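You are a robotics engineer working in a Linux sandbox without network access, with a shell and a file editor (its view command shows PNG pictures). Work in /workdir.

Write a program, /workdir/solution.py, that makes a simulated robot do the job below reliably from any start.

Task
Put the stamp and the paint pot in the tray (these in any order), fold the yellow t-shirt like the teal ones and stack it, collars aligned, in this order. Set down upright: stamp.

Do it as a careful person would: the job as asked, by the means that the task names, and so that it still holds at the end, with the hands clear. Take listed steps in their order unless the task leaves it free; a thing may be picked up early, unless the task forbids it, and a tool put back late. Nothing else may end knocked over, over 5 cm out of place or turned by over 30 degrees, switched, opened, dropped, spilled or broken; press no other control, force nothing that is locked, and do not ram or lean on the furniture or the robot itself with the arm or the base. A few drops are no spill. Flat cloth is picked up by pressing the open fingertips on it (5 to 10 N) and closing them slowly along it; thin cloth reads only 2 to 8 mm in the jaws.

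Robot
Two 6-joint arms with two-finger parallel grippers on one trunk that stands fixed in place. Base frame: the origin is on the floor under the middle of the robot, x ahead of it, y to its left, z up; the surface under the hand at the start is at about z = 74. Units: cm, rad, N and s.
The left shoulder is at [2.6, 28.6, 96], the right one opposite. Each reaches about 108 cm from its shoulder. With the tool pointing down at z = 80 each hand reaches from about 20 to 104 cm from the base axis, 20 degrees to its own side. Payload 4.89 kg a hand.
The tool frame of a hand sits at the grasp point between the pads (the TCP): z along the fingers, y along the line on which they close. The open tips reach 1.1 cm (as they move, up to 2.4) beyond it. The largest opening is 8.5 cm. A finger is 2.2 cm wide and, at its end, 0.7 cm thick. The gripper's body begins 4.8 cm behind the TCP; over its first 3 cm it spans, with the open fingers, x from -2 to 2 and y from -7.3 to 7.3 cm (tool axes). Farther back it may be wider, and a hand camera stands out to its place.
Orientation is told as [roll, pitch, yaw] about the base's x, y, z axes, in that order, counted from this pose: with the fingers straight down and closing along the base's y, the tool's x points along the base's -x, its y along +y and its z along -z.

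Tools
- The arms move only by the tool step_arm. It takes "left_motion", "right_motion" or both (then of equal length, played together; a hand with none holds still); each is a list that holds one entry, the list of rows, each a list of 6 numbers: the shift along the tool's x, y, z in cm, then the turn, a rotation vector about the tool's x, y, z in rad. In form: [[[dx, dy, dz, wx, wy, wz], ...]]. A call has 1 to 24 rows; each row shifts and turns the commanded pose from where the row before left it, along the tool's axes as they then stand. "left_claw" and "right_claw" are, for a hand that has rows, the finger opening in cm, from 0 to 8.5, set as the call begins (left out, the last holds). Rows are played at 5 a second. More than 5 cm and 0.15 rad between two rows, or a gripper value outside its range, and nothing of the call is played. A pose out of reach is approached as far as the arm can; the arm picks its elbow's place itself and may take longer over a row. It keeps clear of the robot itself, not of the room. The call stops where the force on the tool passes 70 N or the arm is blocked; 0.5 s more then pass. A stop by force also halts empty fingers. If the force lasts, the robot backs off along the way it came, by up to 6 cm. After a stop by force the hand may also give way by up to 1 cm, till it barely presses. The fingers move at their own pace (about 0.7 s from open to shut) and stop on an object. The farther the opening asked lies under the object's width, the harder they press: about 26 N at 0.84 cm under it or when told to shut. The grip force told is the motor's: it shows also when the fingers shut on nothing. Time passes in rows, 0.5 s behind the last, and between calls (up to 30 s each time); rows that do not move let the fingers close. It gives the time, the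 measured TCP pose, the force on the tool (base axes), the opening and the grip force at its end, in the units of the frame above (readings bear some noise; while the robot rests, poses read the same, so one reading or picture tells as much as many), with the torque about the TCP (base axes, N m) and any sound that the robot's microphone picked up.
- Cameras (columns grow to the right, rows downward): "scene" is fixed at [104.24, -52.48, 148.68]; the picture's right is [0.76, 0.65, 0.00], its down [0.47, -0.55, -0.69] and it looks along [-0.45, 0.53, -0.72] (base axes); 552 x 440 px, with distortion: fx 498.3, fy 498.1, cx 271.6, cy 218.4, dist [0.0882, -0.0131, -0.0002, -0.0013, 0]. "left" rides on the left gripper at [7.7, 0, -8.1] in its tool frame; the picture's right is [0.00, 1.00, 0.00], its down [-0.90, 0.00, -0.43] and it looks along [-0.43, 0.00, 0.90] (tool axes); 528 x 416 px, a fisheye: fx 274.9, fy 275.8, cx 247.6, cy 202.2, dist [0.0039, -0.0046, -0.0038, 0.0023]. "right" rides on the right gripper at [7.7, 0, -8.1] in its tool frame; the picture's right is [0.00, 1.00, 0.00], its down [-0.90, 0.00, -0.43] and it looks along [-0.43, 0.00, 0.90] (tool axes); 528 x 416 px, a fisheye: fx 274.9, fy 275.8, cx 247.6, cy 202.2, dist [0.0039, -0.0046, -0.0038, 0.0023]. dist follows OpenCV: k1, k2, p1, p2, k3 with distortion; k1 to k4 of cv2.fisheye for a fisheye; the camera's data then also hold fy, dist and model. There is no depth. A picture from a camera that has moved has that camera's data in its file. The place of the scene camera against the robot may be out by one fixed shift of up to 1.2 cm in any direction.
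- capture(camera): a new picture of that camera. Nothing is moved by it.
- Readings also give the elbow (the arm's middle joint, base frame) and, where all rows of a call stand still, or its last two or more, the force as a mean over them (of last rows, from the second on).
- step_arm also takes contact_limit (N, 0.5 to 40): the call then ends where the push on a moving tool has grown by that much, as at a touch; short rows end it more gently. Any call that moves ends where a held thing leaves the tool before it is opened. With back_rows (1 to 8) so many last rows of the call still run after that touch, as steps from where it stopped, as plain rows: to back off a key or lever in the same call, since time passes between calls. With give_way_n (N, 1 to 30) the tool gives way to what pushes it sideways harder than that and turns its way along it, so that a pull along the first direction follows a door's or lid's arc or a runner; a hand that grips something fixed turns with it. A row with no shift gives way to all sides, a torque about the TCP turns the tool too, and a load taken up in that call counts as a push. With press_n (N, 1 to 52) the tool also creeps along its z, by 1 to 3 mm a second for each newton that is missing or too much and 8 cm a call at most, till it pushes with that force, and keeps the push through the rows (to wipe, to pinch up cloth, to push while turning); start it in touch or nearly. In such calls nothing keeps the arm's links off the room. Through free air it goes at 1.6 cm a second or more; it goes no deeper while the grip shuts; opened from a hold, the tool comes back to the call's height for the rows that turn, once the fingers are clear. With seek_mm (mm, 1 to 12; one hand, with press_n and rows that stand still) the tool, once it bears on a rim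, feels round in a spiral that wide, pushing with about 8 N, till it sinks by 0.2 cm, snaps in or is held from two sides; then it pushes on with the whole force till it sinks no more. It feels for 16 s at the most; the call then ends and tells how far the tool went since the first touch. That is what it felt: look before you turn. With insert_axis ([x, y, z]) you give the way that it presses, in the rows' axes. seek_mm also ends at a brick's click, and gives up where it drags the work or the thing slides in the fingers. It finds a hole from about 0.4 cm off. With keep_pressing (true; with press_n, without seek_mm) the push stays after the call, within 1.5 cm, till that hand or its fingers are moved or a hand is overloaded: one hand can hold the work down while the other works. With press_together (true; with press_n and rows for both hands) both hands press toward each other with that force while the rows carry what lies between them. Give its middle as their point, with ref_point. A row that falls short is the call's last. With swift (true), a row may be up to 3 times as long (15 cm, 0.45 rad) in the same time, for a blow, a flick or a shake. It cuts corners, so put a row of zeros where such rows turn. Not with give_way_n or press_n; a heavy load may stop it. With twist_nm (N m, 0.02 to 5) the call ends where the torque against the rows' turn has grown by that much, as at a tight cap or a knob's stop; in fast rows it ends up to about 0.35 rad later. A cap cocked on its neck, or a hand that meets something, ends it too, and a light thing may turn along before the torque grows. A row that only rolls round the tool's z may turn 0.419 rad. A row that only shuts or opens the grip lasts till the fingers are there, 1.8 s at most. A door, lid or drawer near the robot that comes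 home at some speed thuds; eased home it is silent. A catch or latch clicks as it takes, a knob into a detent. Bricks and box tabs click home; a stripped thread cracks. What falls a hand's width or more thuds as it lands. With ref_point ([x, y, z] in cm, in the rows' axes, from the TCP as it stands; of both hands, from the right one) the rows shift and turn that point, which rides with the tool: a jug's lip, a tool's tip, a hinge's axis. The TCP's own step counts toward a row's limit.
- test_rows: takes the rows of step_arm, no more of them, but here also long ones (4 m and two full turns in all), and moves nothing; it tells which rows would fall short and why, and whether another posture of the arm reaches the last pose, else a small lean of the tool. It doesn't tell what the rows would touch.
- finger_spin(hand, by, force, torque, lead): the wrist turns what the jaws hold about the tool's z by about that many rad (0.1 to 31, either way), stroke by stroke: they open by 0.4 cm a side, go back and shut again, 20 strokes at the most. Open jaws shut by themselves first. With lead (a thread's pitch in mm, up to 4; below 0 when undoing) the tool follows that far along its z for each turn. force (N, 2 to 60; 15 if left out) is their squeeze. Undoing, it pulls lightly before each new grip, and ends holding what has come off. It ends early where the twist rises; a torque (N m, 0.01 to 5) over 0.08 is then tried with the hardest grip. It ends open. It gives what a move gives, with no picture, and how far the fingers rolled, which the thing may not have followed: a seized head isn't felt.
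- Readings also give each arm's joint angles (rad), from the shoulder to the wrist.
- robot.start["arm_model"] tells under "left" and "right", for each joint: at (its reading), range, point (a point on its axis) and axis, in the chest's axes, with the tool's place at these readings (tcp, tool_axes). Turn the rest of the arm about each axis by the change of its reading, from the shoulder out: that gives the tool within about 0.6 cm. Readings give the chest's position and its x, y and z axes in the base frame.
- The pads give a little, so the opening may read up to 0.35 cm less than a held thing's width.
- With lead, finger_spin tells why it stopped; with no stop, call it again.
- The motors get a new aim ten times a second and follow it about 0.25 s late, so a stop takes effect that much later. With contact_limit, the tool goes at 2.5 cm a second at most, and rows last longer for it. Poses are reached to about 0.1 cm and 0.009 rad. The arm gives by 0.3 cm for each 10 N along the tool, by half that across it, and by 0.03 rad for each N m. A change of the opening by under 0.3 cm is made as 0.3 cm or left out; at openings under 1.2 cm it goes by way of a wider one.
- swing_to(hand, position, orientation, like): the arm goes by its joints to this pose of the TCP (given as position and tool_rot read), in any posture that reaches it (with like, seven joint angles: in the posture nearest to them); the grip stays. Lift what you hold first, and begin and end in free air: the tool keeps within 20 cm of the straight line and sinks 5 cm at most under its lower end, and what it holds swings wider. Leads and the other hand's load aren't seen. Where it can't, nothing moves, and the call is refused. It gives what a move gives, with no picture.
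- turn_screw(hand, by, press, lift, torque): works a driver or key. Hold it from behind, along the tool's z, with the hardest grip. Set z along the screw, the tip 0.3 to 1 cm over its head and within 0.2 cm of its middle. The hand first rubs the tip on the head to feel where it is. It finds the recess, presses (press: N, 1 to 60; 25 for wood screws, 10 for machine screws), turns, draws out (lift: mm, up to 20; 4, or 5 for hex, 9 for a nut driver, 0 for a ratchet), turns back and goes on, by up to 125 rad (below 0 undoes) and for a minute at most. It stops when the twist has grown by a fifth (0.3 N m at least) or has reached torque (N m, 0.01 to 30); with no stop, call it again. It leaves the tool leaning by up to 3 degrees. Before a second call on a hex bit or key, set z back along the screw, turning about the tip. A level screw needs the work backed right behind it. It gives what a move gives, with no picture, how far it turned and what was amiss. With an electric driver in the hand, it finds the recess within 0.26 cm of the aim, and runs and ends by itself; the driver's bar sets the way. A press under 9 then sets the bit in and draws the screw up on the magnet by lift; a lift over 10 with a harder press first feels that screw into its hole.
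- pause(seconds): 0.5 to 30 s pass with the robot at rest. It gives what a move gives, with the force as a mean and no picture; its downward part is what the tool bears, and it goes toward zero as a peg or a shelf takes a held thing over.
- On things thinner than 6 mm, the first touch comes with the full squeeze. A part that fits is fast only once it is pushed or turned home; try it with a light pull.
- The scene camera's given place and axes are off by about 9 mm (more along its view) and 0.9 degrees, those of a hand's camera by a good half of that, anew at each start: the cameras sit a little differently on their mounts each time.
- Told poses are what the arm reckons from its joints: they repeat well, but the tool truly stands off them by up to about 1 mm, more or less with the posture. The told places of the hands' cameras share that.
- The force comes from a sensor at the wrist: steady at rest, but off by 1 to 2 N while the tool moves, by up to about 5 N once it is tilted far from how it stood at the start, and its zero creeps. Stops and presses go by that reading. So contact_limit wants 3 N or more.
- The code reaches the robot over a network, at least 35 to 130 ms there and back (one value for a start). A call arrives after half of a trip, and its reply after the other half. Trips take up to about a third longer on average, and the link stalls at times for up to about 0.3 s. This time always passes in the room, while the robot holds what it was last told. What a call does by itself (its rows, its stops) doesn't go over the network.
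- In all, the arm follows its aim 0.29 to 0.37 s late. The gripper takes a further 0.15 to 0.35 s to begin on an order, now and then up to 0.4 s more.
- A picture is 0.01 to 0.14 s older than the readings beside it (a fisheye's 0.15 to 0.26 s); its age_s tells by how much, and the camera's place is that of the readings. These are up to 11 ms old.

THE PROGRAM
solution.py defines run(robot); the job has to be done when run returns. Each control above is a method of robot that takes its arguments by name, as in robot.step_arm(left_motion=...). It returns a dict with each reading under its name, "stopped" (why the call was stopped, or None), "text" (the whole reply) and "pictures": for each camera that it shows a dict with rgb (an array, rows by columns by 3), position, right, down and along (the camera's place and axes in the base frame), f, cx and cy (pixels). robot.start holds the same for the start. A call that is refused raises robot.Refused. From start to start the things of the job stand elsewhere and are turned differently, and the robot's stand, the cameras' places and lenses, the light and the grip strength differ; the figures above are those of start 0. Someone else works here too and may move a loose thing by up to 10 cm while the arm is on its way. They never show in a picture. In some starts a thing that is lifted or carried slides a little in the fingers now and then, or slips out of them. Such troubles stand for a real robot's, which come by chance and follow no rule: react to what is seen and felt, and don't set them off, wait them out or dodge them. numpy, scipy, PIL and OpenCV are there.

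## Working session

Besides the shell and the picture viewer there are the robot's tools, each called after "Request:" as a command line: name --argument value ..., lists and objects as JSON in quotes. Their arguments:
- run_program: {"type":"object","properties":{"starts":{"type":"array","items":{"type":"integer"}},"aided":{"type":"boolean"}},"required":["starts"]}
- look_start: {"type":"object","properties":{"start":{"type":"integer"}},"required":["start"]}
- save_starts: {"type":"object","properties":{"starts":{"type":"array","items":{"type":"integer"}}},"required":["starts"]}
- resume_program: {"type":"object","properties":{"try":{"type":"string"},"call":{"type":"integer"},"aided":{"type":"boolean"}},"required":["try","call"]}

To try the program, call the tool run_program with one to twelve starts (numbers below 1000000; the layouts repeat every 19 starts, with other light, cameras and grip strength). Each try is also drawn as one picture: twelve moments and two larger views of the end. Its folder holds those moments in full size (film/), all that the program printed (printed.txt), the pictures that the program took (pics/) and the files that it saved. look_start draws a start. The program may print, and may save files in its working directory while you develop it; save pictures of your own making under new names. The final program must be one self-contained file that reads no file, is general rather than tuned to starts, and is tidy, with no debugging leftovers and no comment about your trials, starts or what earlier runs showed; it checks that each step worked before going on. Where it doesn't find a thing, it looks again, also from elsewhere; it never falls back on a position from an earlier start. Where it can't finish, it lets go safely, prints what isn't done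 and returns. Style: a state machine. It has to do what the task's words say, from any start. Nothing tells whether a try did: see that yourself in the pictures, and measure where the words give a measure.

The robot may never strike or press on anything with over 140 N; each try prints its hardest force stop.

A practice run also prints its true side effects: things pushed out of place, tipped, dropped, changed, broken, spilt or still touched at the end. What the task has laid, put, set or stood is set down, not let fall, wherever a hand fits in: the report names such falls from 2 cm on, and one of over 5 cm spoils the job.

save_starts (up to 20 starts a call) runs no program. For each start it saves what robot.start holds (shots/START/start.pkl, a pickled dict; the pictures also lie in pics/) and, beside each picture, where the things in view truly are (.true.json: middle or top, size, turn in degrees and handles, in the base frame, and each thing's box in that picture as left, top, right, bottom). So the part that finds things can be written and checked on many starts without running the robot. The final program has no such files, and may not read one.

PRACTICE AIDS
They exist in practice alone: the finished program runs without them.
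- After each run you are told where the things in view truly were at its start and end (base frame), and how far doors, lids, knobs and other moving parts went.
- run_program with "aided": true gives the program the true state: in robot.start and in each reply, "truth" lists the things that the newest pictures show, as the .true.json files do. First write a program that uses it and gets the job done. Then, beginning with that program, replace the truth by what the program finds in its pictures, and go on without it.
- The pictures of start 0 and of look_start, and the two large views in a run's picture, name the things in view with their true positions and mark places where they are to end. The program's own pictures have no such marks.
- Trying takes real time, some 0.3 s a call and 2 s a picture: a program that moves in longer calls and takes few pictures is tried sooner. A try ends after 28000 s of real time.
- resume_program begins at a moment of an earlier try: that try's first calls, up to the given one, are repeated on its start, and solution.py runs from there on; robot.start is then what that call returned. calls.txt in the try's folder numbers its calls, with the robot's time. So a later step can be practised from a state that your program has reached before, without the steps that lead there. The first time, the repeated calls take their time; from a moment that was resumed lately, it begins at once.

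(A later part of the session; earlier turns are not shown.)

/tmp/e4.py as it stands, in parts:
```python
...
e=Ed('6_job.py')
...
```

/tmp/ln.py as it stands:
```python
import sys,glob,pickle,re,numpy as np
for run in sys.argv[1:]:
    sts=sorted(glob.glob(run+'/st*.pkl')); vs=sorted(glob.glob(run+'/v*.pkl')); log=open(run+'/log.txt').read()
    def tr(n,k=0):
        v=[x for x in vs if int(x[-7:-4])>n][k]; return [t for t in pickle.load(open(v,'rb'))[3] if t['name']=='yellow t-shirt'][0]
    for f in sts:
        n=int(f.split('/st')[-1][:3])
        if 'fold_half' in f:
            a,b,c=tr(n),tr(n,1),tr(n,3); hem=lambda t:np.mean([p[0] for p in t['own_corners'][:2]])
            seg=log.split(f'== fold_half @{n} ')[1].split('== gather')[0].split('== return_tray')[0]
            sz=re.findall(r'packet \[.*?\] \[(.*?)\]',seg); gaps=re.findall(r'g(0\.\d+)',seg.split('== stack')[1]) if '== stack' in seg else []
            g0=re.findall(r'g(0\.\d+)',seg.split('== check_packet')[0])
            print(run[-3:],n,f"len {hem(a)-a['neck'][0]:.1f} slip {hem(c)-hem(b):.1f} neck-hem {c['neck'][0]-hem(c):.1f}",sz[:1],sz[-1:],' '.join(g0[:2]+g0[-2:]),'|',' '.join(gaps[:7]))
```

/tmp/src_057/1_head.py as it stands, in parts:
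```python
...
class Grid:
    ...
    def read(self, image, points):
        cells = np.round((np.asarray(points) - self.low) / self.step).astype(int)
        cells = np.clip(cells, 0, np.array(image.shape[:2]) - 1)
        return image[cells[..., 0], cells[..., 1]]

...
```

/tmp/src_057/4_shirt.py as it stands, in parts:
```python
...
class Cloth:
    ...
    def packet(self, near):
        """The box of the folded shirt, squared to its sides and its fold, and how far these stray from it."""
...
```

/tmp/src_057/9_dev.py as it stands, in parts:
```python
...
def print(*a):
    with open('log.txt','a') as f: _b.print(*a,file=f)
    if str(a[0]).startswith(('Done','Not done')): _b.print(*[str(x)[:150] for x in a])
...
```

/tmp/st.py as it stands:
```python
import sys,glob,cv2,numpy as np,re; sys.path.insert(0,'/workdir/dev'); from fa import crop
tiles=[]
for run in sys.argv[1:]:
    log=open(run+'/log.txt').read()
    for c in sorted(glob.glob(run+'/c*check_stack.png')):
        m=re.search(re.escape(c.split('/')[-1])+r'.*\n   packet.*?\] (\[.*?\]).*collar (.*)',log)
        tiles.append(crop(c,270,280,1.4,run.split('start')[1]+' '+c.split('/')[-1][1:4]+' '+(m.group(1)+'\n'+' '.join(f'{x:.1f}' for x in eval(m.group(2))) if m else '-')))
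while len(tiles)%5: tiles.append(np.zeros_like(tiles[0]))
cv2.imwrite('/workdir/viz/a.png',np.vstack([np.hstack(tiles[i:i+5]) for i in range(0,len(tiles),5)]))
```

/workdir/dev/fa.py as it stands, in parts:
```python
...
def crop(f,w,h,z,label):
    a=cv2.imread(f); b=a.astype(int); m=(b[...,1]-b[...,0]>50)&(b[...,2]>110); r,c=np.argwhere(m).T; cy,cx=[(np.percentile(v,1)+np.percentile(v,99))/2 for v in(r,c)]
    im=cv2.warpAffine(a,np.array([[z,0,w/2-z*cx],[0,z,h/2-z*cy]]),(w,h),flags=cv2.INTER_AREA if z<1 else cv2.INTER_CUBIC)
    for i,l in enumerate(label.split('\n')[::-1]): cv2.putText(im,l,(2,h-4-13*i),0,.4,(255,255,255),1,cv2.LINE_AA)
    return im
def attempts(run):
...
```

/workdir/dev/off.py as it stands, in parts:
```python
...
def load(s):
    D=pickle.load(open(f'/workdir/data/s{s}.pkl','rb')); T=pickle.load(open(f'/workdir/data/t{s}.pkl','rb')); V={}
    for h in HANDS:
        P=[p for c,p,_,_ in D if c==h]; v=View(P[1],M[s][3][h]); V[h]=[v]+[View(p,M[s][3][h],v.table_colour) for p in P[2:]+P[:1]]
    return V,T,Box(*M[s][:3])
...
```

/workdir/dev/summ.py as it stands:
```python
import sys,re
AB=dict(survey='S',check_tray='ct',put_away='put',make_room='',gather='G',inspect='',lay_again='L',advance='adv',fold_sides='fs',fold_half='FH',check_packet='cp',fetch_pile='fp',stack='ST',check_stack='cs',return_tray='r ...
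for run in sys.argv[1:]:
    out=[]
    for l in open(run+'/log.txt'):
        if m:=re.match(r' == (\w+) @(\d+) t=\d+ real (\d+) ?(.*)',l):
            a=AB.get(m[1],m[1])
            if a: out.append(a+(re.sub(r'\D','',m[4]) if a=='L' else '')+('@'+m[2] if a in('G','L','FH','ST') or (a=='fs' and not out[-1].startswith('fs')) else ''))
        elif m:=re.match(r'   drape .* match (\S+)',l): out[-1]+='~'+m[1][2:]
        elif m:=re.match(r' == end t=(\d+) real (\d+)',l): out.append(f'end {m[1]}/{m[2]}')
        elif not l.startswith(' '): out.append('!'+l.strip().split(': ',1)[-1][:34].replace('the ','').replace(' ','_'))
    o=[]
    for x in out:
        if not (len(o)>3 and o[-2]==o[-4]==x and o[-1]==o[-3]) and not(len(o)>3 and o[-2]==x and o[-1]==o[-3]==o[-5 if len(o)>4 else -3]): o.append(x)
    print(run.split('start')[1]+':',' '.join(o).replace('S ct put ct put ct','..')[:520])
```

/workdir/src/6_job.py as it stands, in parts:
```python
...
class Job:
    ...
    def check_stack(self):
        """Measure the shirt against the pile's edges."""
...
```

Request:
run_program --starts '[104,106,113,109,108,95,103,102,99,110,96,107]' --aided true

```text
start 104: the program ran to its end; ended at 541 s after 235 calls; force stops 0; side effects: none; picture: runs/058_start104/film.png
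truly, at the start (base frame, cm): stamp middle [69.6, -1.1, 77.1], turned -84.0 degrees; tray top [81.0, 32.0, 74.4], turned -90.0 degrees; paint pot middle [84.2, -0.5, 76.7], turned 88.0 degrees; yellow t-shirt middle [90.2, -12.8, 77.0], its own corners (two of the hem, then the upper outer ends) [[83.5, -8.2, 74.2], [88.1, -15.1, 74.5], [86.1, -20.5, 74.1], [88.1, -2.5, 74.1]], the middle of its top edge [98.6, -18.5, 74.9], 17% lying open
truly, at the end (base frame, cm): stamp middle [76.4, 32.5, 77.5], turned -83.0 degrees; tray top [80.9, 32.6, 74.4], turned -89.0 degrees; paint pot middle [85.5, 32.7, 77.1], turned 132.0 degrees; yellow t-shirt middle [90.8, -46.4, 79.2], its own corners (two of the hem, then the upper outer ends) [[101.5, -46.3, 79.0], [95.5, -59.7, 77.8], [94.1, -43.5, 78.8], [93.9, -49.8, 79.9]], the middle of its top edge [101.6, -52.3, 77.7], 30% lying open; tray middle [80.9, 32.6, 75.1], turned -89.0 degrees
Not done: the pile is not back in its place

start 106: the program ran to its end; ended at 541 s after 235 calls; force stops 0; side effects: tee tray was pushed out of place; market pile was pushed out of place; picture: runs/058_start106/film.png
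truly, at the start (base frame, cm): stamp middle [92.1, -6.8, 77.1], turned 45.0 degrees; tray top [86.0, 12.0, 74.4], turned -90.0 degrees; paint pot middle [75.9, -8.3, 76.7], turned 167.0 degrees; yellow t-shirt middle [84.3, -36.4, 77.0], its own corners (two of the hem, then the upper outer ends) [[77.4, -32.3, 74.2], [82.5, -38.8, 74.5], [80.9, -44.3, 74.1], [81.4, -26.3, 74.1]], the middle of its top edge [93.2, -41.4, 74.9], 18% lying open; tray middle [86.0, 12.0, 75.1], turned -90.0 degrees
truly, at the end (base frame, cm): stamp middle [91.1, 30.7, 77.5], turned 47.0 degrees; tray top [86.5, 30.7, 74.4], turned -91.0 degrees; paint pot middle [82.2, 30.7, 77.1], turned 167.0 degrees; yellow t-shirt middle [83.5, -35.1, 79.3], its own corners (two of the hem, then the upper outer ends) [[93.5, -30.8, 79.1], [91.6, -41.7, 78.8], [86.3, -32.7, 79.3], [84.7, -35.9, 80.8]], the middle of its top edge [95.0, -33.3, 78.4], 28% lying open; folded teal t-shirt middle [83.4, -34.6, 77.1], turned -91.0 degrees; folded teal t-shirt middle [84.5, -35.4, 75.0], turned -93.0 degrees; tray middle [86.5, 30.7, 75.1], turned -91.0 degrees
Not done: the yellow t-shirt is not folded and stacked neatly; the tray is not back in its place; the pile is not back in its place

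start 113: the program ran to its end; ended at 462 s after 197 calls; force stops 0; side effects: tee tray was pushed out of place; picture: runs/058_start113/film.png
truly, at the start (base frame, cm): stamp middle [74.7, 12.2, 77.1], turned -119.0 degrees; tray top [81.0, 37.0, 74.4], turned -90.0 degrees; paint pot middle [81.4, 4.4, 76.7], turned -168.0 degrees; yellow t-shirt middle [88.3, -12.9, 77.0], its own corners (two of the hem, then the upper outer ends) [[80.9, -9.7, 74.2], [86.8, -15.5, 74.5], [85.9, -21.1, 74.1], [84.1, -3.2, 74.1]], the middle of its top edge [97.8, -16.7, 74.9], 18% lying open; tray middle [81.0, 37.0, 75.1], turned -90.0 degrees; folded teal t-shirt middle [85.1, -38.0, 77.1], turned -73.0 degrees
truly, at the end (base frame, cm): stamp middle [85.3, 43.1, 77.5], turned -118.0 degrees; tray top [80.8, 42.8, 74.4], turned -89.0 degrees; paint pot middle [76.3, 42.5, 77.1], turned -109.0 degrees; yellow t-shirt middle [82.5, 3.1, 75.2], its own corners (two of the hem, then the upper outer ends) [[88.7, 7.1, 75.3], [89.6, 0.2, 74.7], [85.0, 7.3, 74.6], [83.7, -0.5, 74.8]], the middle of its top edge [93.9, 5.8, 74.8], 30% lying open; tray middle [80.8, 42.8, 75.1], turned -89.0 degrees; folded teal t-shirt middle [85.1, -38.0, 77.1], turned -73.0 degrees; folded teal t-shirt middle [86.5, -37.8, 75.0], turned -75.0 degrees
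Not done: the yellow t-shirt is not folded and stacked neatly; the tray is not back in its place

start 109: the program ran to its end; ended at 382 s after 171 calls; force stops 0; side effects: none; picture: runs/058_start109/film.png
truly, at the start (base frame, cm): stamp middle [90.9, 16.0, 77.1], turned 140.0 degrees; tray top [86.0, 37.0, 74.4], turned -90.0 degrees; paint pot middle [77.1, 13.4, 76.7], turned -137.0 degrees; yellow t-shirt middle [93.1, -10.1, 77.0], its own corners (two of the hem, then the upper outer ends) [[86.1, -6.2, 74.2], [91.3, -12.6, 74.5], [89.9, -18.1, 74.1], [89.9, -0.1, 74.1]], the middle of its top edge [102.1, -14.9, 74.9], 17% lying open; tray middle [86.0, 37.0, 75.1], turned -90.0 degrees
truly, at the end (base frame, cm): stamp middle [90.6, 37.2, 77.5], turned 140.0 degrees; tray top [86.0, 37.0, 74.4], turned -90.0 degrees; paint pot middle [82.0, 37.1, 77.1], turned -137.0 degrees; yellow t-shirt middle [90.6, -42.4, 79.3], its own corners (two of the hem, then the upper outer ends) [[101.2, -34.4, 78.5], [96.3, -45.1, 78.7], [92.8, -38.1, 78.6], [91.2, -45.2, 80.2]], the middle of its top edge [102.6, -42.9, 78.0], 29% lying open; tray middle [86.0, 37.0, 75.1], turned -90.0 degrees
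Done.

start 108: the program ran to its end; ended at 503 s after 226 calls; force stops 0; side effects: market pile was pushed out of place; picture: runs/058_start108/film.png
truly, at the start (base frame, cm): stamp middle [85.0, 9.2, 77.1], turned -30.0 degrees; tray top [86.0, 32.0, 74.4], turned -90.0 degrees; paint pot middle [76.0, -5.7, 76.7], turned -142.0 degrees; yellow t-shirt middle [92.5, -16.2, 77.0], its own corners (two of the hem, then the upper outer ends) [[85.9, -11.6, 74.2], [90.4, -18.5, 74.5], [88.4, -23.8, 74.1], [90.3, -5.9, 74.1]], the middle of its top edge [100.9, -21.9, 74.9], 18% lying open
truly, at the end (base frame, cm): stamp middle [90.4, 32.3, 77.5], turned -25.0 degrees; tray top [85.9, 32.3, 74.4], turned -89.0 degrees; paint pot middle [81.8, 31.9, 77.1], turned -138.0 degrees; yellow t-shirt middle [94.2, -37.2, 79.2], its own corners (two of the hem, then the upper outer ends) [[101.6, -32.0, 79.1], [104.4, -48.1, 77.4], [96.1, -32.7, 78.6], [96.6, -39.3, 79.6]], the middle of its top edge [106.0, -35.8, 78.1], 30% lying open; tray middle [85.9, 32.3, 75.1], turned -89.0 degrees
Not done: the pile is not back in its place

start 95: the program ran to its end; ended at 517 s after 238 calls; force stops 0; side effects: none; picture: runs/058_start95/film.png
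truly, at the start (base frame, cm): stamp middle [85.9, -7.9, 77.1], turned 109.0 degrees; tray top [77.3, 10.6, 74.4], turned -85.0 degrees; paint pot middle [76.7, -4.3, 76.7], turned 123.0 degrees; yellow t-shirt middle [88.8, -23.2, 77.0], its own corners (two of the hem, then the upper outer ends) [[81.1, -21.0, 74.2], [87.6, -26.1, 74.5], [87.4, -31.8, 74.1], [83.5, -14.2, 74.1]], the middle of its top edge [98.7, -25.9, 74.9], 18% lying open; tray middle [77.3, 10.6, 75.1], turned -85.0 degrees; folded teal t-shirt middle [87.2, -50.3, 77.1], turned -60.0 degrees; folded teal t-shirt middle [88.4, -50.4, 75.0], turned -62.0 degrees
truly, at the end (base frame, cm): stamp middle [81.8, 11.9, 77.5], turned 167.0 degrees; tray top [77.3, 11.2, 74.4], turned -84.0 degrees; paint pot middle [73.0, 10.8, 77.1], turned 134.0 degrees; yellow t-shirt middle [86.8, -50.0, 79.3], its own corners (two of the hem, then the upper outer ends) [[93.8, -41.9, 79.1], [94.9, -48.5, 78.6], [85.6, -46.5, 78.7], [90.2, -53.3, 79.3]], the middle of its top edge [97.5, -44.6, 78.9], 28% lying open; tray middle [77.3, 11.2, 75.1], turned -84.0 degrees
Done.

start 103: the program ran to its end; ended at 506 s after 239 calls; force stops 0; side effects: tee tray was pushed out of place; picture: runs/058_start103/film.png
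truly, at the start (base frame, cm): stamp middle [81.9, 0.5, 77.1], turned -34.0 degrees; tray top [76.0, 32.0, 74.4], turned -90.0 degrees; paint pot middle [90.4, 11.4, 76.7], turned -148.0 degrees; yellow t-shirt middle [83.0, -15.1, 77.0], its own corners (two of the hem, then the upper outer ends) [[75.0, -15.7, 74.2], [82.9, -18.1, 74.5], [84.7, -23.5, 74.1], [74.8, -8.5, 74.1]], the middle of its top edge [93.1, -14.1, 74.9], 17% lying open; folded teal t-shirt middle [81.3, -42.0, 77.1], turned -80.0 degrees; folded teal t-shirt middle [82.7, -41.9, 75.0], turned -83.0 degrees
truly, at the end (base frame, cm): stamp middle [80.6, 37.9, 77.5], turned 24.0 degrees; tray top [75.8, 37.7, 74.4], turned -89.0 degrees; paint pot middle [71.6, 37.8, 77.1], turned -147.0 degrees; yellow t-shirt middle [80.3, -39.4, 79.3], its own corners (two of the hem, then the upper outer ends) [[89.5, -31.4, 79.0], [89.5, -41.9, 78.9], [82.3, -36.3, 78.6], [82.2, -42.2, 79.0]], the middle of its top edge [92.0, -37.0, 78.0], 29% lying open; tray middle [75.8, 37.7, 75.1], turned -89.0 degrees; folded teal t-shirt middle [80.1, -38.9, 77.1], turned -80.0 degrees; folded teal t-shirt middle [81.4, -38.7, 75.0], turned -83.0 degrees
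Not done: the yellow t-shirt is not folded and stacked neatly; the tray is not back in its place; the pile is not back in its place

start 102: the program ran to its end; ended at 477 s after 229 calls; force stops 0; side effects: none; picture: runs/058_start102/film.png
truly, at the start (base frame, cm): stamp middle [85.9, -15.2, 77.1], turned 71.0 degrees; tray top [76.0, 22.0, 74.4], turned -90.0 degrees; paint pot middle [71.6, 10.1, 76.7], turned -93.0 degrees; yellow t-shirt middle [83.5, -27.4, 77.0], its own corners (two of the hem, then the upper outer ends) [[75.4, -27.4, 74.2], [83.1, -30.5, 74.5], [84.4, -36.0, 74.1], [75.9, -20.2, 74.1]], the middle of its top edge [93.7, -27.3, 74.9], 18% lying open; tray middle [76.0, 22.0, 75.1], turned -90.0 degrees; folded teal t-shirt middle [73.7, -54.2, 77.1], turned -93.0 degrees; folded teal t-shirt middle [74.6, -55.3, 75.0], turned -96.0 degrees
truly, at the end (base frame, cm): stamp middle [80.8, 23.0, 77.5], turned 32.0 degrees; tray top [75.9, 22.6, 74.4], turned -89.0 degrees; paint pot middle [71.5, 22.8, 77.1], turned -92.0 degrees; yellow t-shirt middle [71.9, -53.6, 79.3], its own corners (two of the hem, then the upper outer ends) [[82.2, -49.4, 79.2], [79.1, -65.7, 77.7], [74.5, -50.2, 78.6], [74.8, -57.3, 80.1]], the middle of its top edge [83.5, -54.6, 78.6], 30% lying open; folded teal t-shirt middle [71.7, -53.1, 77.1], turned -98.0 degrees; tray middle [75.9, 22.6, 75.1], turned -89.0 degrees; folded teal t-shirt middle [72.6, -54.3, 75.0], turned -100.0 degrees
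Done.

start 99: the program ran to its end; ended at 404 s after 195 calls; force stops 0; side effects: none; picture: runs/058_start99/film.png
truly, at the start (base frame, cm): stamp middle [69.2, 35.3, 77.1], turned 154.0 degrees; tray top [76.0, 62.0, 74.4], turned -90.0 degrees; paint pot middle [85.9, 29.3, 76.7], turned -48.0 degrees; yellow t-shirt middle [79.9, 18.0, 77.0], its own corners (two of the hem, then the upper outer ends) [[72.2, 20.3, 74.2], [78.7, 15.2, 74.5], [78.4, 9.5, 74.1], [74.7, 27.1, 74.1]], the middle of its top edge [89.7, 15.2, 74.9], 18% lying open; folded teal t-shirt middle [86.1, -17.2, 77.1], turned -70.0 degrees; tray middle [76.0, 62.0, 75.1], turned -90.0 degrees
truly, at the end (base frame, cm): stamp middle [71.7, 62.0, 77.5], turned 153.0 degrees; tray top [76.0, 62.0, 74.4], turned -90.0 degrees; paint pot middle [80.5, 62.1, 77.1], turned -92.0 degrees; yellow t-shirt middle [86.1, -18.2, 79.4], its own corners (two of the hem, then the upper outer ends) [[92.6, -12.4, 78.8], [95.7, -19.8, 79.1], [88.1, -17.1, 78.6], [88.9, -17.7, 80.9]], the middle of its top edge [97.3, -14.1, 78.3], 29% lying open; tray middle [76.0, 62.0, 75.1], turned -90.0 degrees; folded teal t-shirt middle [86.1, -17.8, 77.1], turned -74.0 degrees; folded teal t-shirt middle [87.5, -17.2, 75.0], turned -76.0 degrees
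Done.

start 110: the program ran to its end; ended at 497 s after 198 calls; force stops 0; side effects: tee tray was pushed out of place; picture: runs/058_start110/film.png
truly, at the start (base frame, cm): stamp middle [69.9, 31.3, 77.1], turned -113.0 degrees; tray top [87.7, 22.7, 74.4], turned 13.0 degrees; paint pot middle [71.6, 18.0, 76.7], turned -120.0 degrees; yellow t-shirt middle [88.7, -6.3, 77.0], its own corners (two of the hem, then the upper outer ends) [[82.2, -1.5, 74.2], [86.5, -8.5, 74.5], [84.3, -13.8, 74.1], [86.9, 4.1, 74.1]], the middle of its top edge [96.9, -12.3, 74.9], 18% lying open; tray middle [87.7, 22.7, 75.1], turned 13.0 degrees
truly, at the end (base frame, cm): stamp middle [80.7, 52.5, 77.5], turned -113.0 degrees; tray top [81.7, 48.0, 74.4], turned 13.0 degrees; paint pot middle [83.0, 43.8, 77.1], turned -119.0 degrees; yellow t-shirt middle [83.5, 7.2, 74.6], its own corners (two of the hem, then the upper outer ends) [[78.5, -16.7, 74.2], [94.6, -16.1, 74.4], [90.4, 23.5, 76.7], [60.9, 12.5, 70.9]], the middle of its top edge [83.0, 28.0, 74.2], 78% lying open; folded teal t-shirt middle [82.3, -38.5, 77.1], turned -64.0 degrees; tray middle [81.7, 48.0, 75.1], turned 13.0 degrees; folded teal t-shirt middle [83.6, -38.7, 75.0], turned -67.0 degrees
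Not done: the yellow t-shirt is not folded and stacked neatly; the tray is not back in its place

start 96: the program ran to its end; ended at 326 s after 150 calls; force stops 0; side effects: market pile was pushed out of place; picture: runs/058_start96/film.png
truly, at the start (base frame, cm): stamp middle [84.9, 32.8, 77.1], turned 99.0 degrees; tray top [76.0, 62.0, 74.4], turned -90.0 degrees; paint pot middle [68.0, 41.4, 76.7], turned 71.0 degrees; yellow t-shirt middle [82.8, 15.7, 77.0], its own corners (two of the hem, then the upper outer ends) [[74.9, 14.4, 74.2], [82.9, 12.6, 74.5], [85.1, 7.4, 74.1], [74.1, 21.6, 74.1]], the middle of its top edge [92.8, 17.4, 74.9], 18% lying open; tray middle [76.0, 62.0, 75.1], turned -90.0 degrees
truly, at the end (base frame, cm): stamp middle [80.7, 61.9, 77.5], turned 99.0 degrees; tray top [76.0, 62.0, 74.4], turned -90.0 degrees; paint pot middle [72.0, 62.0, 77.1], turned 71.0 degrees; yellow t-shirt middle [79.0, 20.9, 75.4], its own corners (two of the hem, then the upper outer ends) [[87.8, 24.8, 74.4], [87.4, 18.4, 75.6], [76.9, 19.7, 74.5], [82.8, 19.1, 75.0]], the middle of its top edge [90.5, 22.0, 74.2], 28% lying open; tray middle [76.0, 62.0, 75.1], turned -90.0 degrees; folded teal t-shirt middle [87.9, -22.2, 77.1], turned -106.0 degrees; folded teal t-shirt middle [88.6, -23.0, 75.0], turned -109.0 degrees
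Not done: the yellow t-shirt is not folded and stacked neatly; the pile is not back in its place

start 107: the program ran to its end; ended at 332 s after 152 calls; force stops 0; side effects: tee tray was pushed out of place; picture: runs/058_start107/film.png
truly, at the start (base frame, cm): stamp middle [67.4, 14.4, 77.1], turned -126.0 degrees; tray top [83.2, 18.1, 74.4], turned 154.0 degrees; paint pot middle [75.5, -3.5, 76.7], turned 86.0 degrees; yellow t-shirt middle [84.9, -14.1, 77.0], its own corners (two of the hem, then the upper outer ends) [[77.2, -11.6, 74.2], [83.6, -16.9, 74.5], [83.1, -22.6, 74.1], [79.9, -4.9, 74.1]], the middle of its top edge [94.6, -17.1, 74.9], 17% lying open; tray middle [83.2, 18.1, 75.1], turned 154.0 degrees
truly, at the end (base frame, cm): stamp middle [97.5, 47.7, 77.5], turned -126.0 degrees; tray top [95.5, 43.5, 74.4], turned 154.0 degrees; paint pot middle [93.6, 39.3, 77.1], turned 115.0 degrees; yellow t-shirt middle [76.5, -1.5, 75.1], its own corners (two of the hem, then the upper outer ends) [[87.3, 9.3, 74.6], [82.8, -5.4, 74.7], [80.3, 2.3, 74.6], [78.2, -5.9, 74.9]], the middle of its top edge [88.8, 0.7, 74.2], 31% lying open
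Not done: the yellow t-shirt is not folded and stacked neatly; the tray is not back in its place
```

```bash
cd /workdir; python3 dev/summ.py runs/058_* | cut -c1-420; python3 /tmp/ln.py runs/058_*; python3 dev/fa.py a runs/058_*
```

```text
102: S ct put ct ct G@46 G@77 L01@104 L32@114 fs@124 fs fs fs fs FH@162 cp fp fp ST@183 cs rt rt rp rp ct !Done. end 477/3499
103: S ct put ct ct G@43 L30@69 L31@79 L01@89 L32@99 fs@109 fs fs fs fs FH@198 cp fp fp ST@219 cs !yellow_t-shirt_is_not_folded_a end 506/3607
104: S ct put ct ct G@43 L21@69 L01@79 L32@89 L01@99 L32@109 fs@119 fs fs fs fs FH@157 cp fp fp fp ST@184 cs rt rt rp rp rp rp !pile_is_not_back_in_its_place end 541/3525
106: S ct put ct ct G@43 L30@69 L20@79 L21@89 L31@99 L01@109 L32@119 fs@129 fs fs fs fs FH@189 cp fp fp fp fp ST@222 cs !yellow_t-shirt_is_not_folded_a end 541/3582
107: S ct put ct ct G@43 L31@69 L01@79 L32@89 fs@99 fs fs fs fs FH@137 cp G@150 !yellow_t-shirt_is_not_folded_a end 332/1866
108: S ct put !stamp_is_not_between_finge ct put ct put G@53 L21@79 L31@89 L01@99 L32@109 fs@119 fs fs fs fs FH@157 cp fp fp fp ST@184 cs rt rt rp rp !pile_is_not_back_in_its_place end 503/3530
109: S ct put ct ct G@35 L01@61 L32@71 fs@81 fs fs fs fs FH@119 cp fp fp ST@140 cs rt rp rp ct !Done. end 382/2392
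110: S ct put ct ct G@43 L01@69 L32@79 fs@89 fs fs fs !cloth_slipped_out G@126 L21@152 G@162 L30@188 !yellow_t-shirt_is_not_folded_a end 497/3589
113: S ct put ct ct G@43 L21@69 G@79 L21@105 L02@115 L01@125 L32@135 fs@145 fs fs fs fs FH@184 cp !yellow_t-shirt_is_not_folded_a end 462/3523
95: S ct put !paint_pot_is_not_between_f ct put ct put G@53 L21@79 L01@89 L32@99 fs@109 fs fs fs fs FH@169 cp fp fp ST@190 cs rt rt rp rp ct !Done. end 517/3482
96: S ct put ct ct G@43 L01@69 L32@79 fs@89 fs fs fs fs FH@135 cp G@148 !yellow_t-shirt_is_not_folded_a end 326/1738
99: S ct put ct ct G@43 L01@69 L32@79 fs@89 fs fs fs fs FH@149 cp fp ST@164 cs rt rp rp ct !Done. end 404/2583
102 162 len 46.2 slip 0.4 neck-hem 2.0 ['23.5 22.4'] ['22.6 22.3'] 0.2 0.44 0.2 0.44 | 0.4 0.76 0.64 0.6 0.68 0.6 0.68
103 198 len 46.4 slip 0.5 neck-hem 2.8 ['23.3 22.2'] ['23.4 22. '] 0.35 0.43 0.31 0.43 | 0.39 0.55 0.7 0.66 0.59 0.59 0.62
104 157 len 46.6 slip 0.7 neck-hem 3.0 ['23.5 21.8'] ['22.8 21.6'] 0.51 0.32 0.51 0.32 | 0.65 0.76 0.51 0.68 0.51 0.68
106 189 len 44.9 slip 0.2 neck-hem 3.2 ['23.2 22. '] ['23.2 22. '] 0.32 0.65 0.32 0.61 | 0.61 0.76 0.47 0.65 0.47 0.65
107 137 len 45.6 slip 0.4 neck-hem 3.8 ['24.  23.5'] ['24.  23.5'] 0.28 0.48 0.28 0.48 | 
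108 157 len 45.2 slip 0.7 neck-hem 2.7 ['23.5 23.2'] ['22.2 22.6'] 0.43 0.35 0.35 0.35 | 0.81 0.41 0.65 0.73 0.59 0.73 0.59
109 119 len 44.4 slip 0.7 neck-hem 4.5 ['23.7 21.9'] ['23.2 21.8'] 0.32 0.44 0.32 0.44 | 0.72 0.6 0.64 0.52 0.64 0.52Traceback (most recent call last):
  File "/tmp/ln.py", line 9, in <module>
    a,b,c=tr(n),tr(n,1),tr(n,3); hem=lambda t:np.mean([p[0] for p in t['own_corners'][:2]])
                        ~~^^^^^
  File "/tmp/ln.py", line 5, in tr
    v=[x for x in vs if int(x[-7:-4])>n][k]; return [t for t in pickle.load(open(v,'rb'))[3] if t['name']=='yellow t-shirt'][0]
      ~~~~~~~~~~~~~~~~~~~~~~~~~~~~~~~~~~^^^
IndexError: list index out of range
```

View /workdir/viz/a.png

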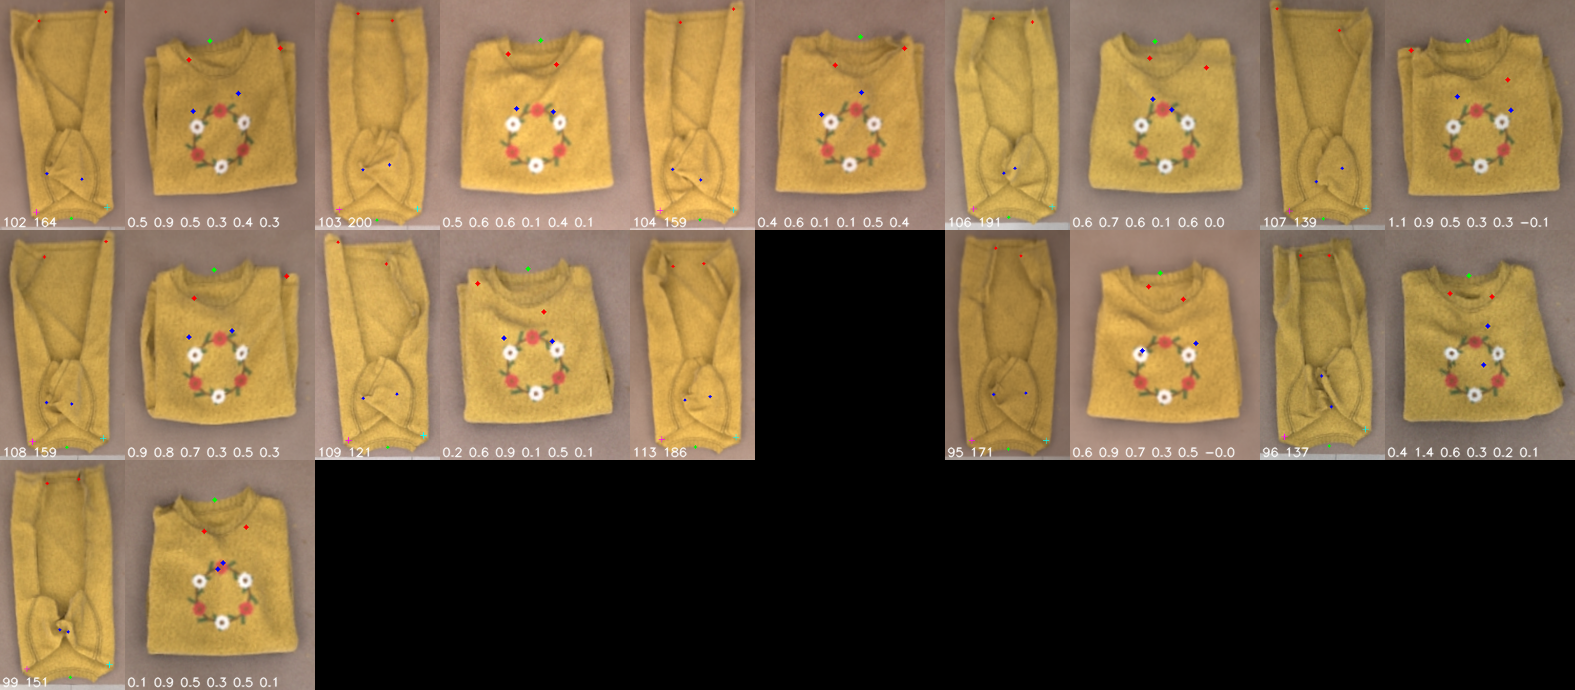

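```bash
cd /workdir && python3 dev/fa.py s 058_start102:1 058_start107:1 058_start108:1 058_start96:1 058_start110:1
```

```text
(no output)
```

View /workdir/viz/a.png

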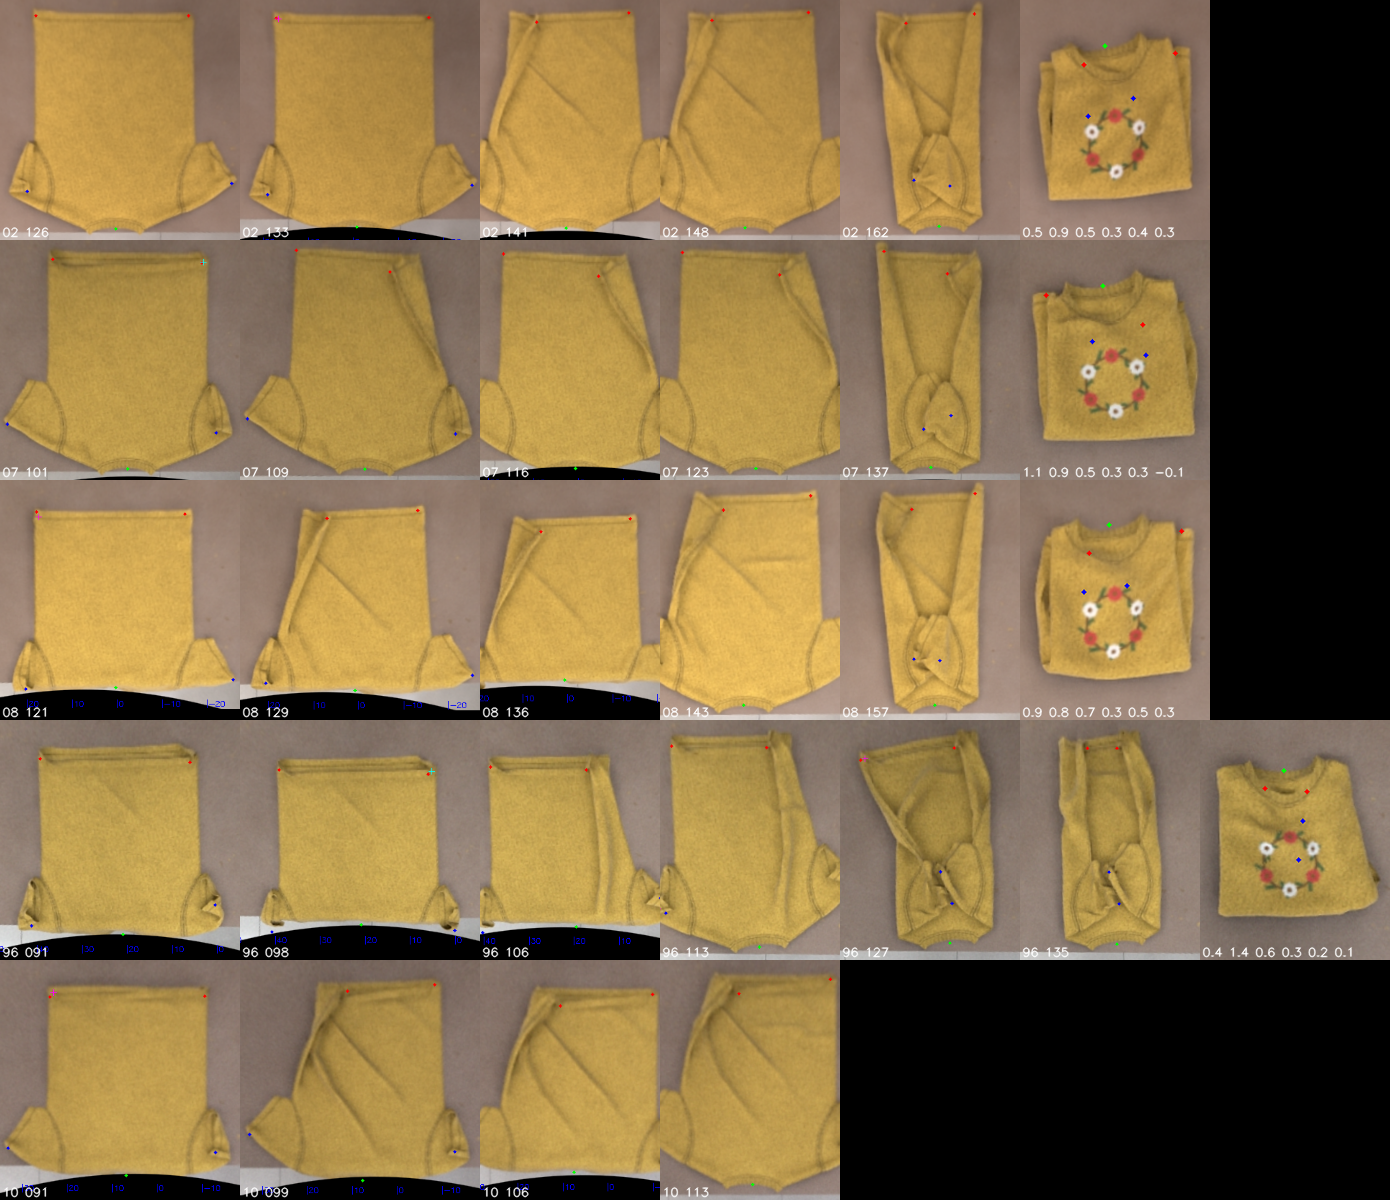

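```bash
cd /workdir && python3 - <<'E'
import sys; sys.path.insert(0,'dev'); from fa import *
rows=[]
for s in (103,106,113,95,99):
    a=attempts(f'runs/058_start{s}')[0]; fs=a['fold_sides']
    rows.append(np.hstack([crop(f,170,190,.56,f'{s} '+f.split('/')[-1][1:4]) for f in fs[1:]]))
w=max(r.shape[1] for r in rows); cv2.imwrite('viz/a.png',np.vstack([np.pad(r,((0,0),(0,w-r.shape[1]),(0,0))) for r in rows]))
E
grep -A22 "c113_fold" runs/058_start110/log.txt | cut -c1-170 | tail -21; grep -h "not between" -B5 runs/058_start{108,95}/log.txt | cut -c1-150
```

```text
  #114 [267 +4.1 r6] l [79.  32.  76.8] F[ 0.5 -0.4  0.5] g4.0 r [ 56.  -27.6 105.8] F[0.9 0.3 0.7] g4.05 
  #115 [269 +1.4 r11] l [79.  32.1 76.5] F[-1.3 -0.2  7.8] g4.05 press_n 
  #116 [270 +1.6 r13] l [79.1 32.  76.7] F[ 1.4 -1.7  8. ] g0.28 press_n 
  #117 [274 +4.1 r29] l [78.3  3.1 77.1] F[0.7 0.9 2.7] g0.28 
  #118 [276 +1.6 r11] l [78.3  3.1 77. ] F[ 0.2 -0.7  1.6] g2.95 
  #119 [278 +1.5 r9] l [78.3  2.2 81.6] F[-0.1 -0.2 -0.1] g2.95 
   pinch {'right': array([ 74.1, -15.3])}
  #120 [282 +4.4 r7] l [ 55.9  40.2 105.8] F[ 0.4 -0.6  0.4] g2.95 r [ 74.1 -15.2  76.8] F[-0.8  0.7  6.9] g4.05 
  #121 [283 +1.4 r12] r [ 74.1 -15.2  76.8] F[-0.9  0.2  6.6] g4.05 press_n 
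  #122 [285 +1.6 r13] r [ 74.1 -15.3  76.9] F[0.6 0.6 8.6] g0.15 press_n 
  #123 [288 +3.2 r37] r [74.5  7.5 77.1] F[0.3 0.7 3.5] g0.0 
fold_sides: the cloth slipped out
  #124 [289 +1.1 r8] l [ 55.9  41.3 105.8] F[ 0.2 -0.6  0.1] g2.95 
  #125 [291 +1.4 r12] r [74.5  7.5 77.1] F[0.6 1.3 3.7] g2.95 
  #126 [294 +3.4 r10] r [ 56.  -27.5 105.8] F[0.3 0.8 1.1] g3.0 
 == make_room @126 t=294 real 1567 
 == gather @126 t=294 real 1567 
  #127 [298 +4.4 r4] l [ 72.5   0.1 121.5] F[-0.1  0.1 -0.6] g8.53 r [ 56.1 -33.6 105.9] F[0.3 0.4 1.3] g3.0 
   truth {'centre': [87.2, 5.5, 74.8], 'corners': [[65.8, 14.4, 74.6], [66.7, -4.8, 74.8], [111.6, -7.3, 74.7], [112.3, 15.4, 74.2]], 'top_z': 78.1, 'lies_open': 0.57}
   cloth c128_gather.png area 996 whole True print 0 cam [ 62.7  -0.4 128.3]
   pinch {'left': array([66.1,  6. ])}
 == put_away @13 t=17 real 25 
  #14 [21 +3.7 r2] l [85.1  9.1 88.4] F[0.2 0.6 0.5] g8.53 r [ 56.  -34.  106.1] F[-0.6 -0.4  0.1] g8.53 
  #16 [22 +1.9 r1] l [84.9  9.2 84.4] F[0.1 0.2 0.1] g5.64 
  #17 [26 +3.1 r2] l [85.   9.2 78.4] F[-0.1  0.1  0.1] g5.64 contact_limit 
  #18 [28 +1.9 r2] l [85.   9.2 78.4] F[0.3 0.  0.6] g0.0 
put_away: the stamp is not between the fingers
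--
 == put_away @13 t=18 real 28 
  #14 [21 +3.5 r3] l [77.  -4.2 87.9] F[0.1 0.2 0.5] g8.52 r [ 56.  -38.3 106. ] F[ 0.   0.4 -0.3] g8.52 
  #16 [23 +1.9 r2] l [77.  -4.2 83.9] F[0.6 0.6 0.2] g7.05 
  #17 [26 +3.1 r3] l [77.  -4.2 77.8] F[0.2 0.3 0.3] g7.05 contact_limit 
  #18 [28 +1.8 r2] l [77.  -4.2 77.8] F[0.4 0.4 0.4] g0.0 
put_away: the paint pot is not between the fingers
```

View /workdir/viz/a.png

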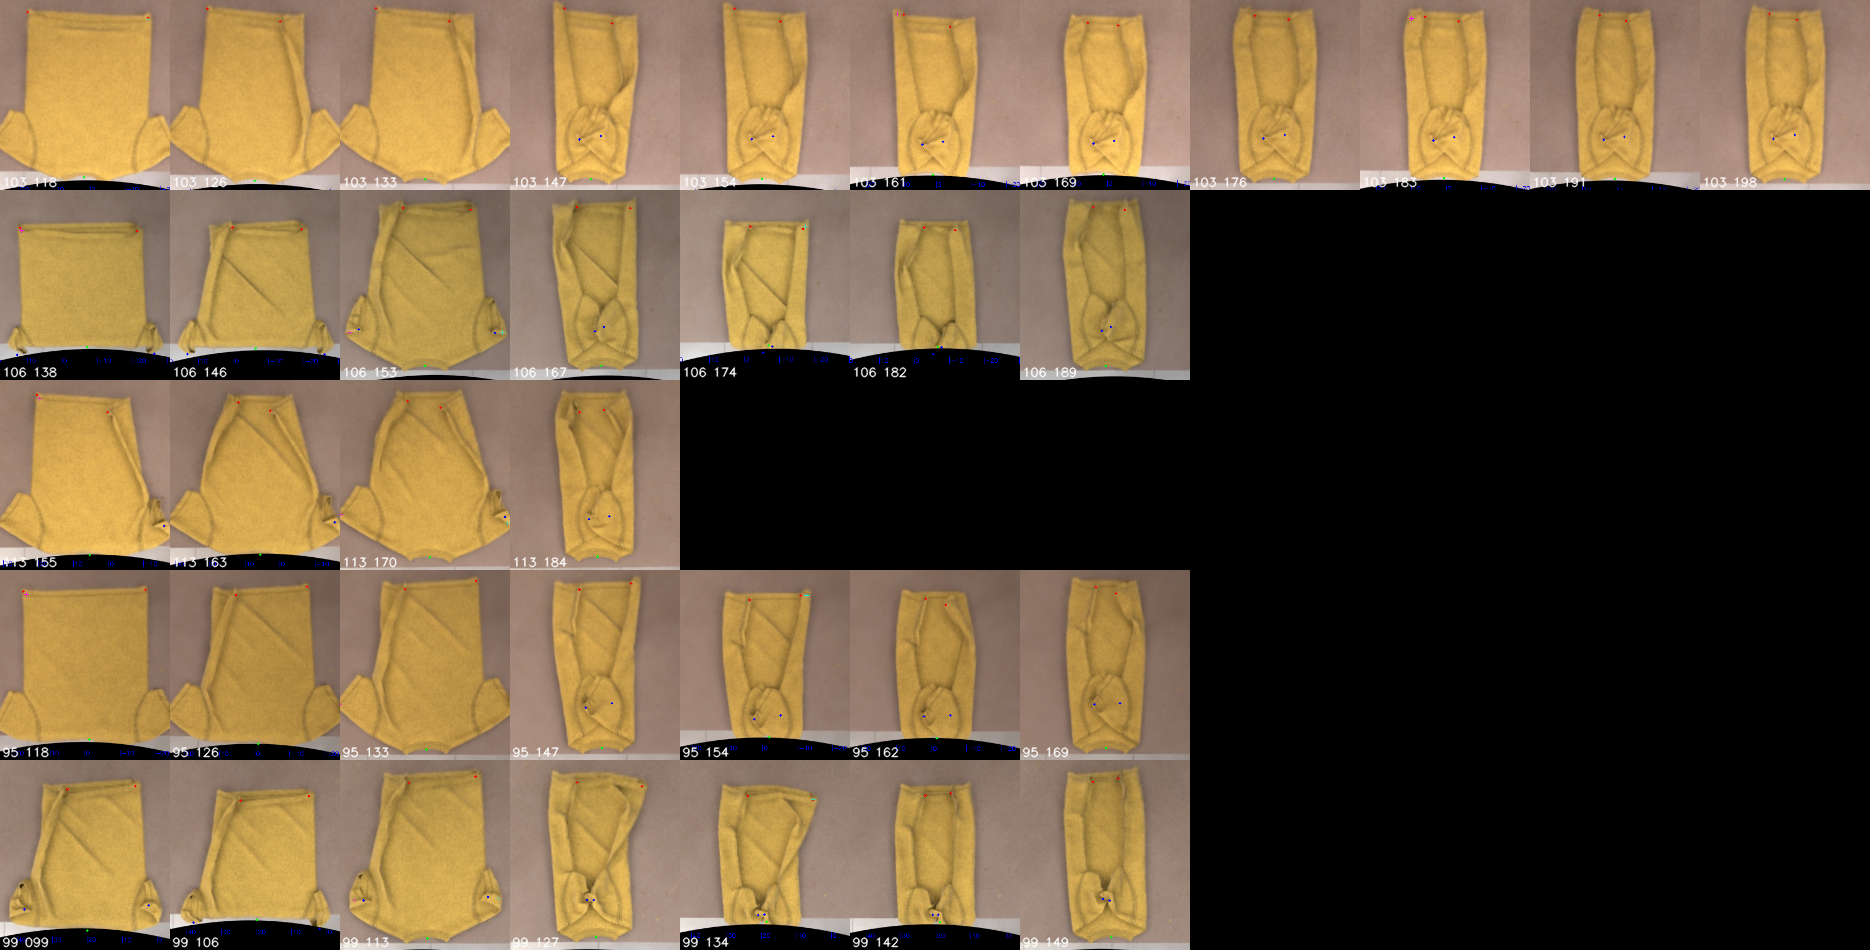

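```bash
cd /workdir && cat > /tmp/tb.py <<'E'
import sys,glob,pickle,re,numpy as np
for run in sys.argv[1:]:
    log=open(run+'/log.txt').read(); vs=sorted(glob.glob(run+'/v*.pkl'))
    for c in sorted(glob.glob(run+'/c*check_stack.png')):
        n=int(c.split('/')[-1][1:4]); T=pickle.load(open(run+f'/v{n:03d}.pkl','rb'))[3]
        y=[t for t in T if t['name']=='yellow t-shirt'][0]; teal=[t for t in T if 'teal' in t['name']]
        m=re.search(re.escape(c.split('/')[-1])+r'.*\n   packet.*?\] (\[.*?\]).*collar (.*)',log)
        C=np.array(y['corners'])[:,:2]; e=np.linalg.norm(C-np.roll(C,1,0),axis=1)[:2]; u=C[0]-C[3]
        if abs(u[0])<abs(u[1]): e=e[::-1]
        s=''
        if not teal:
            for v in vs[::-1]:
                if int(v[-7:-4])<n:
                    teal=[t for t in pickle.load(open(v,'rb'))[3] if 'teal' in t['name']]
                    if teal: s='(old)'; break
        t=max(teal,key=lambda t:t['centre'][2]); a=np.radians(t['yaw']+90); A=np.array([[np.cos(a),np.sin(a)],[-np.sin(a),np.cos(a)]]); L=(C-t['centre'][:2])@A.T
        srt=lambda k:np.sort(L[:,k])
        print(run[-3:],n,'true',e.round(1),'mine',m.group(1) if m else '-','edges fold/collar',(srt(0)+[12.2,12.2,-12.2,-12.2]).round(1),'right/left',(srt(1)+[10.75,10.75,-10.75,-10.75]).round(1),s,'top',y['top_z'])
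E
python3 /tmp/tb.py runs/055_* runs/058_*; python3 /tmp/st.py runs/058_*
```

```text
102 155 true [22.4 19.8] mine [22.9 21. ] edges fold/collar [ 2.1  2.3 -1.1  0.2] right/left [-0.2  0.1 -2.  -0.8]  top 82.3
104 314 true [21.8 19.2] mine [23.  19.6] edges fold/collar [ 1.3  1.6 -2.1 -1.3] right/left [ 0.5  0.9 -1.8 -1.3]  top 82.1
105 153 true [21.7 20.3] mine [23.2 20.4] edges fold/collar [ 1.3  1.3 -1.5 -0.9] right/left [-0.1  0.6 -1.4 -1.3]  top 81.9
106 212 true [20.2 21.4] mine [23.3 21.8] edges fold/collar [ 1.4  2.3 -3.  -1.9] right/left [ 0.3  0.7 -0.6  0.5] (old) top 82.3
108 221 true [21.3 20.9] mine [21.9 21.4] edges fold/collar [ 1.7  2.1 -2.8 -1. ] right/left [-0.6  0.  -0.6  0.4]  top 82.0
109 166 true [21.5 22.1] mine [22.2 21.7] edges fold/collar [ 0.4  2.7 -3.5 -1. ] right/left [-1.1 -0.3 -6.5  0.2]  top 84.0
109 360 true [20.9 21.3] mine [22.4 20.9] edges fold/collar [ 1.2  2.9 -2.4 -1.1] right/left [-1.6 -1.3 -1.5 -0.1]  top 82.0
110 161 true [21.3 20.8] mine [23.2 20.9] edges fold/collar [ 0.4  1.4 -1.7 -1.5] right/left [-0.2  0.4 -0.9 -0.6]  top 82.1
113 186 true [21.  21.9] mine [22.3 21.7] edges fold/collar [ 1.3  2.5 -2.5 -1. ] right/left [-1.3  1.7 -1.   0.6]  top 82.2
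t95 171 true [20.9 20.3] mine [23.  20.1] edges fold/collar [ 0.9  1.6 -1.9 -1.1] right/left [ 0.5  0.6 -0.8 -0.7]  top 81.9
t98 181 true [22.3 19.3] mine [23.6 20.2] edges fold/collar [ 0.8  1.2 -1.3 -0.3] right/left [-0.1  1.4 -1.3 -0.8]  top 81.8
t99 179 true [21.1 21.9] mine [23.4 21.1] edges fold/collar [ 1.2  1.7 -1.6 -1.4] right/left [-0.   0.3  0.2  0.4]  top 81.9
102 203 true [20.4 24.1] mine [22.6 22.3] edges fold/collar [ 1.6  1.8 -3.  -2.2] right/left [-2.3 -0.1 -0.1  0.3]  top 82.0
104 197 true [22.1 21.9] mine [22.8 21.6] edges fold/collar [ 0.8  2.4 -1.7 -1.5] right/left [-2.  -1.1 -0.8 -0.7]  top 82.3
108 204 true [21.6 22.4] mine [22.2 22.6] edges fold/collar [ 1.7  3.1 -1.6 -1.1] right/left [-1.1 -1.  -1.1 -0.2]  top 82.4
109 153 true [19.5 22.1] mine [23.2 21.8] edges fold/collar [ 1.2  3.2 -1.7 -1.5] right/left [-0.3 -0.2  0.4  0.9]  top 81.7
t95 210 true [21.2 19.8] mine [22.9 21.6] edges fold/collar [ 1.4  2.2 -2.  -1.2] right/left [-0.7 -0.1 -1.8  0.4]  top 81.9
t99 177 true [21.8 21.4] mine [22.9 22. ] edges fold/collar [ 1.   1.7 -1.7 -0.5] right/left [-1.5  0.4 -0.3  0.3]  top 81.7
```

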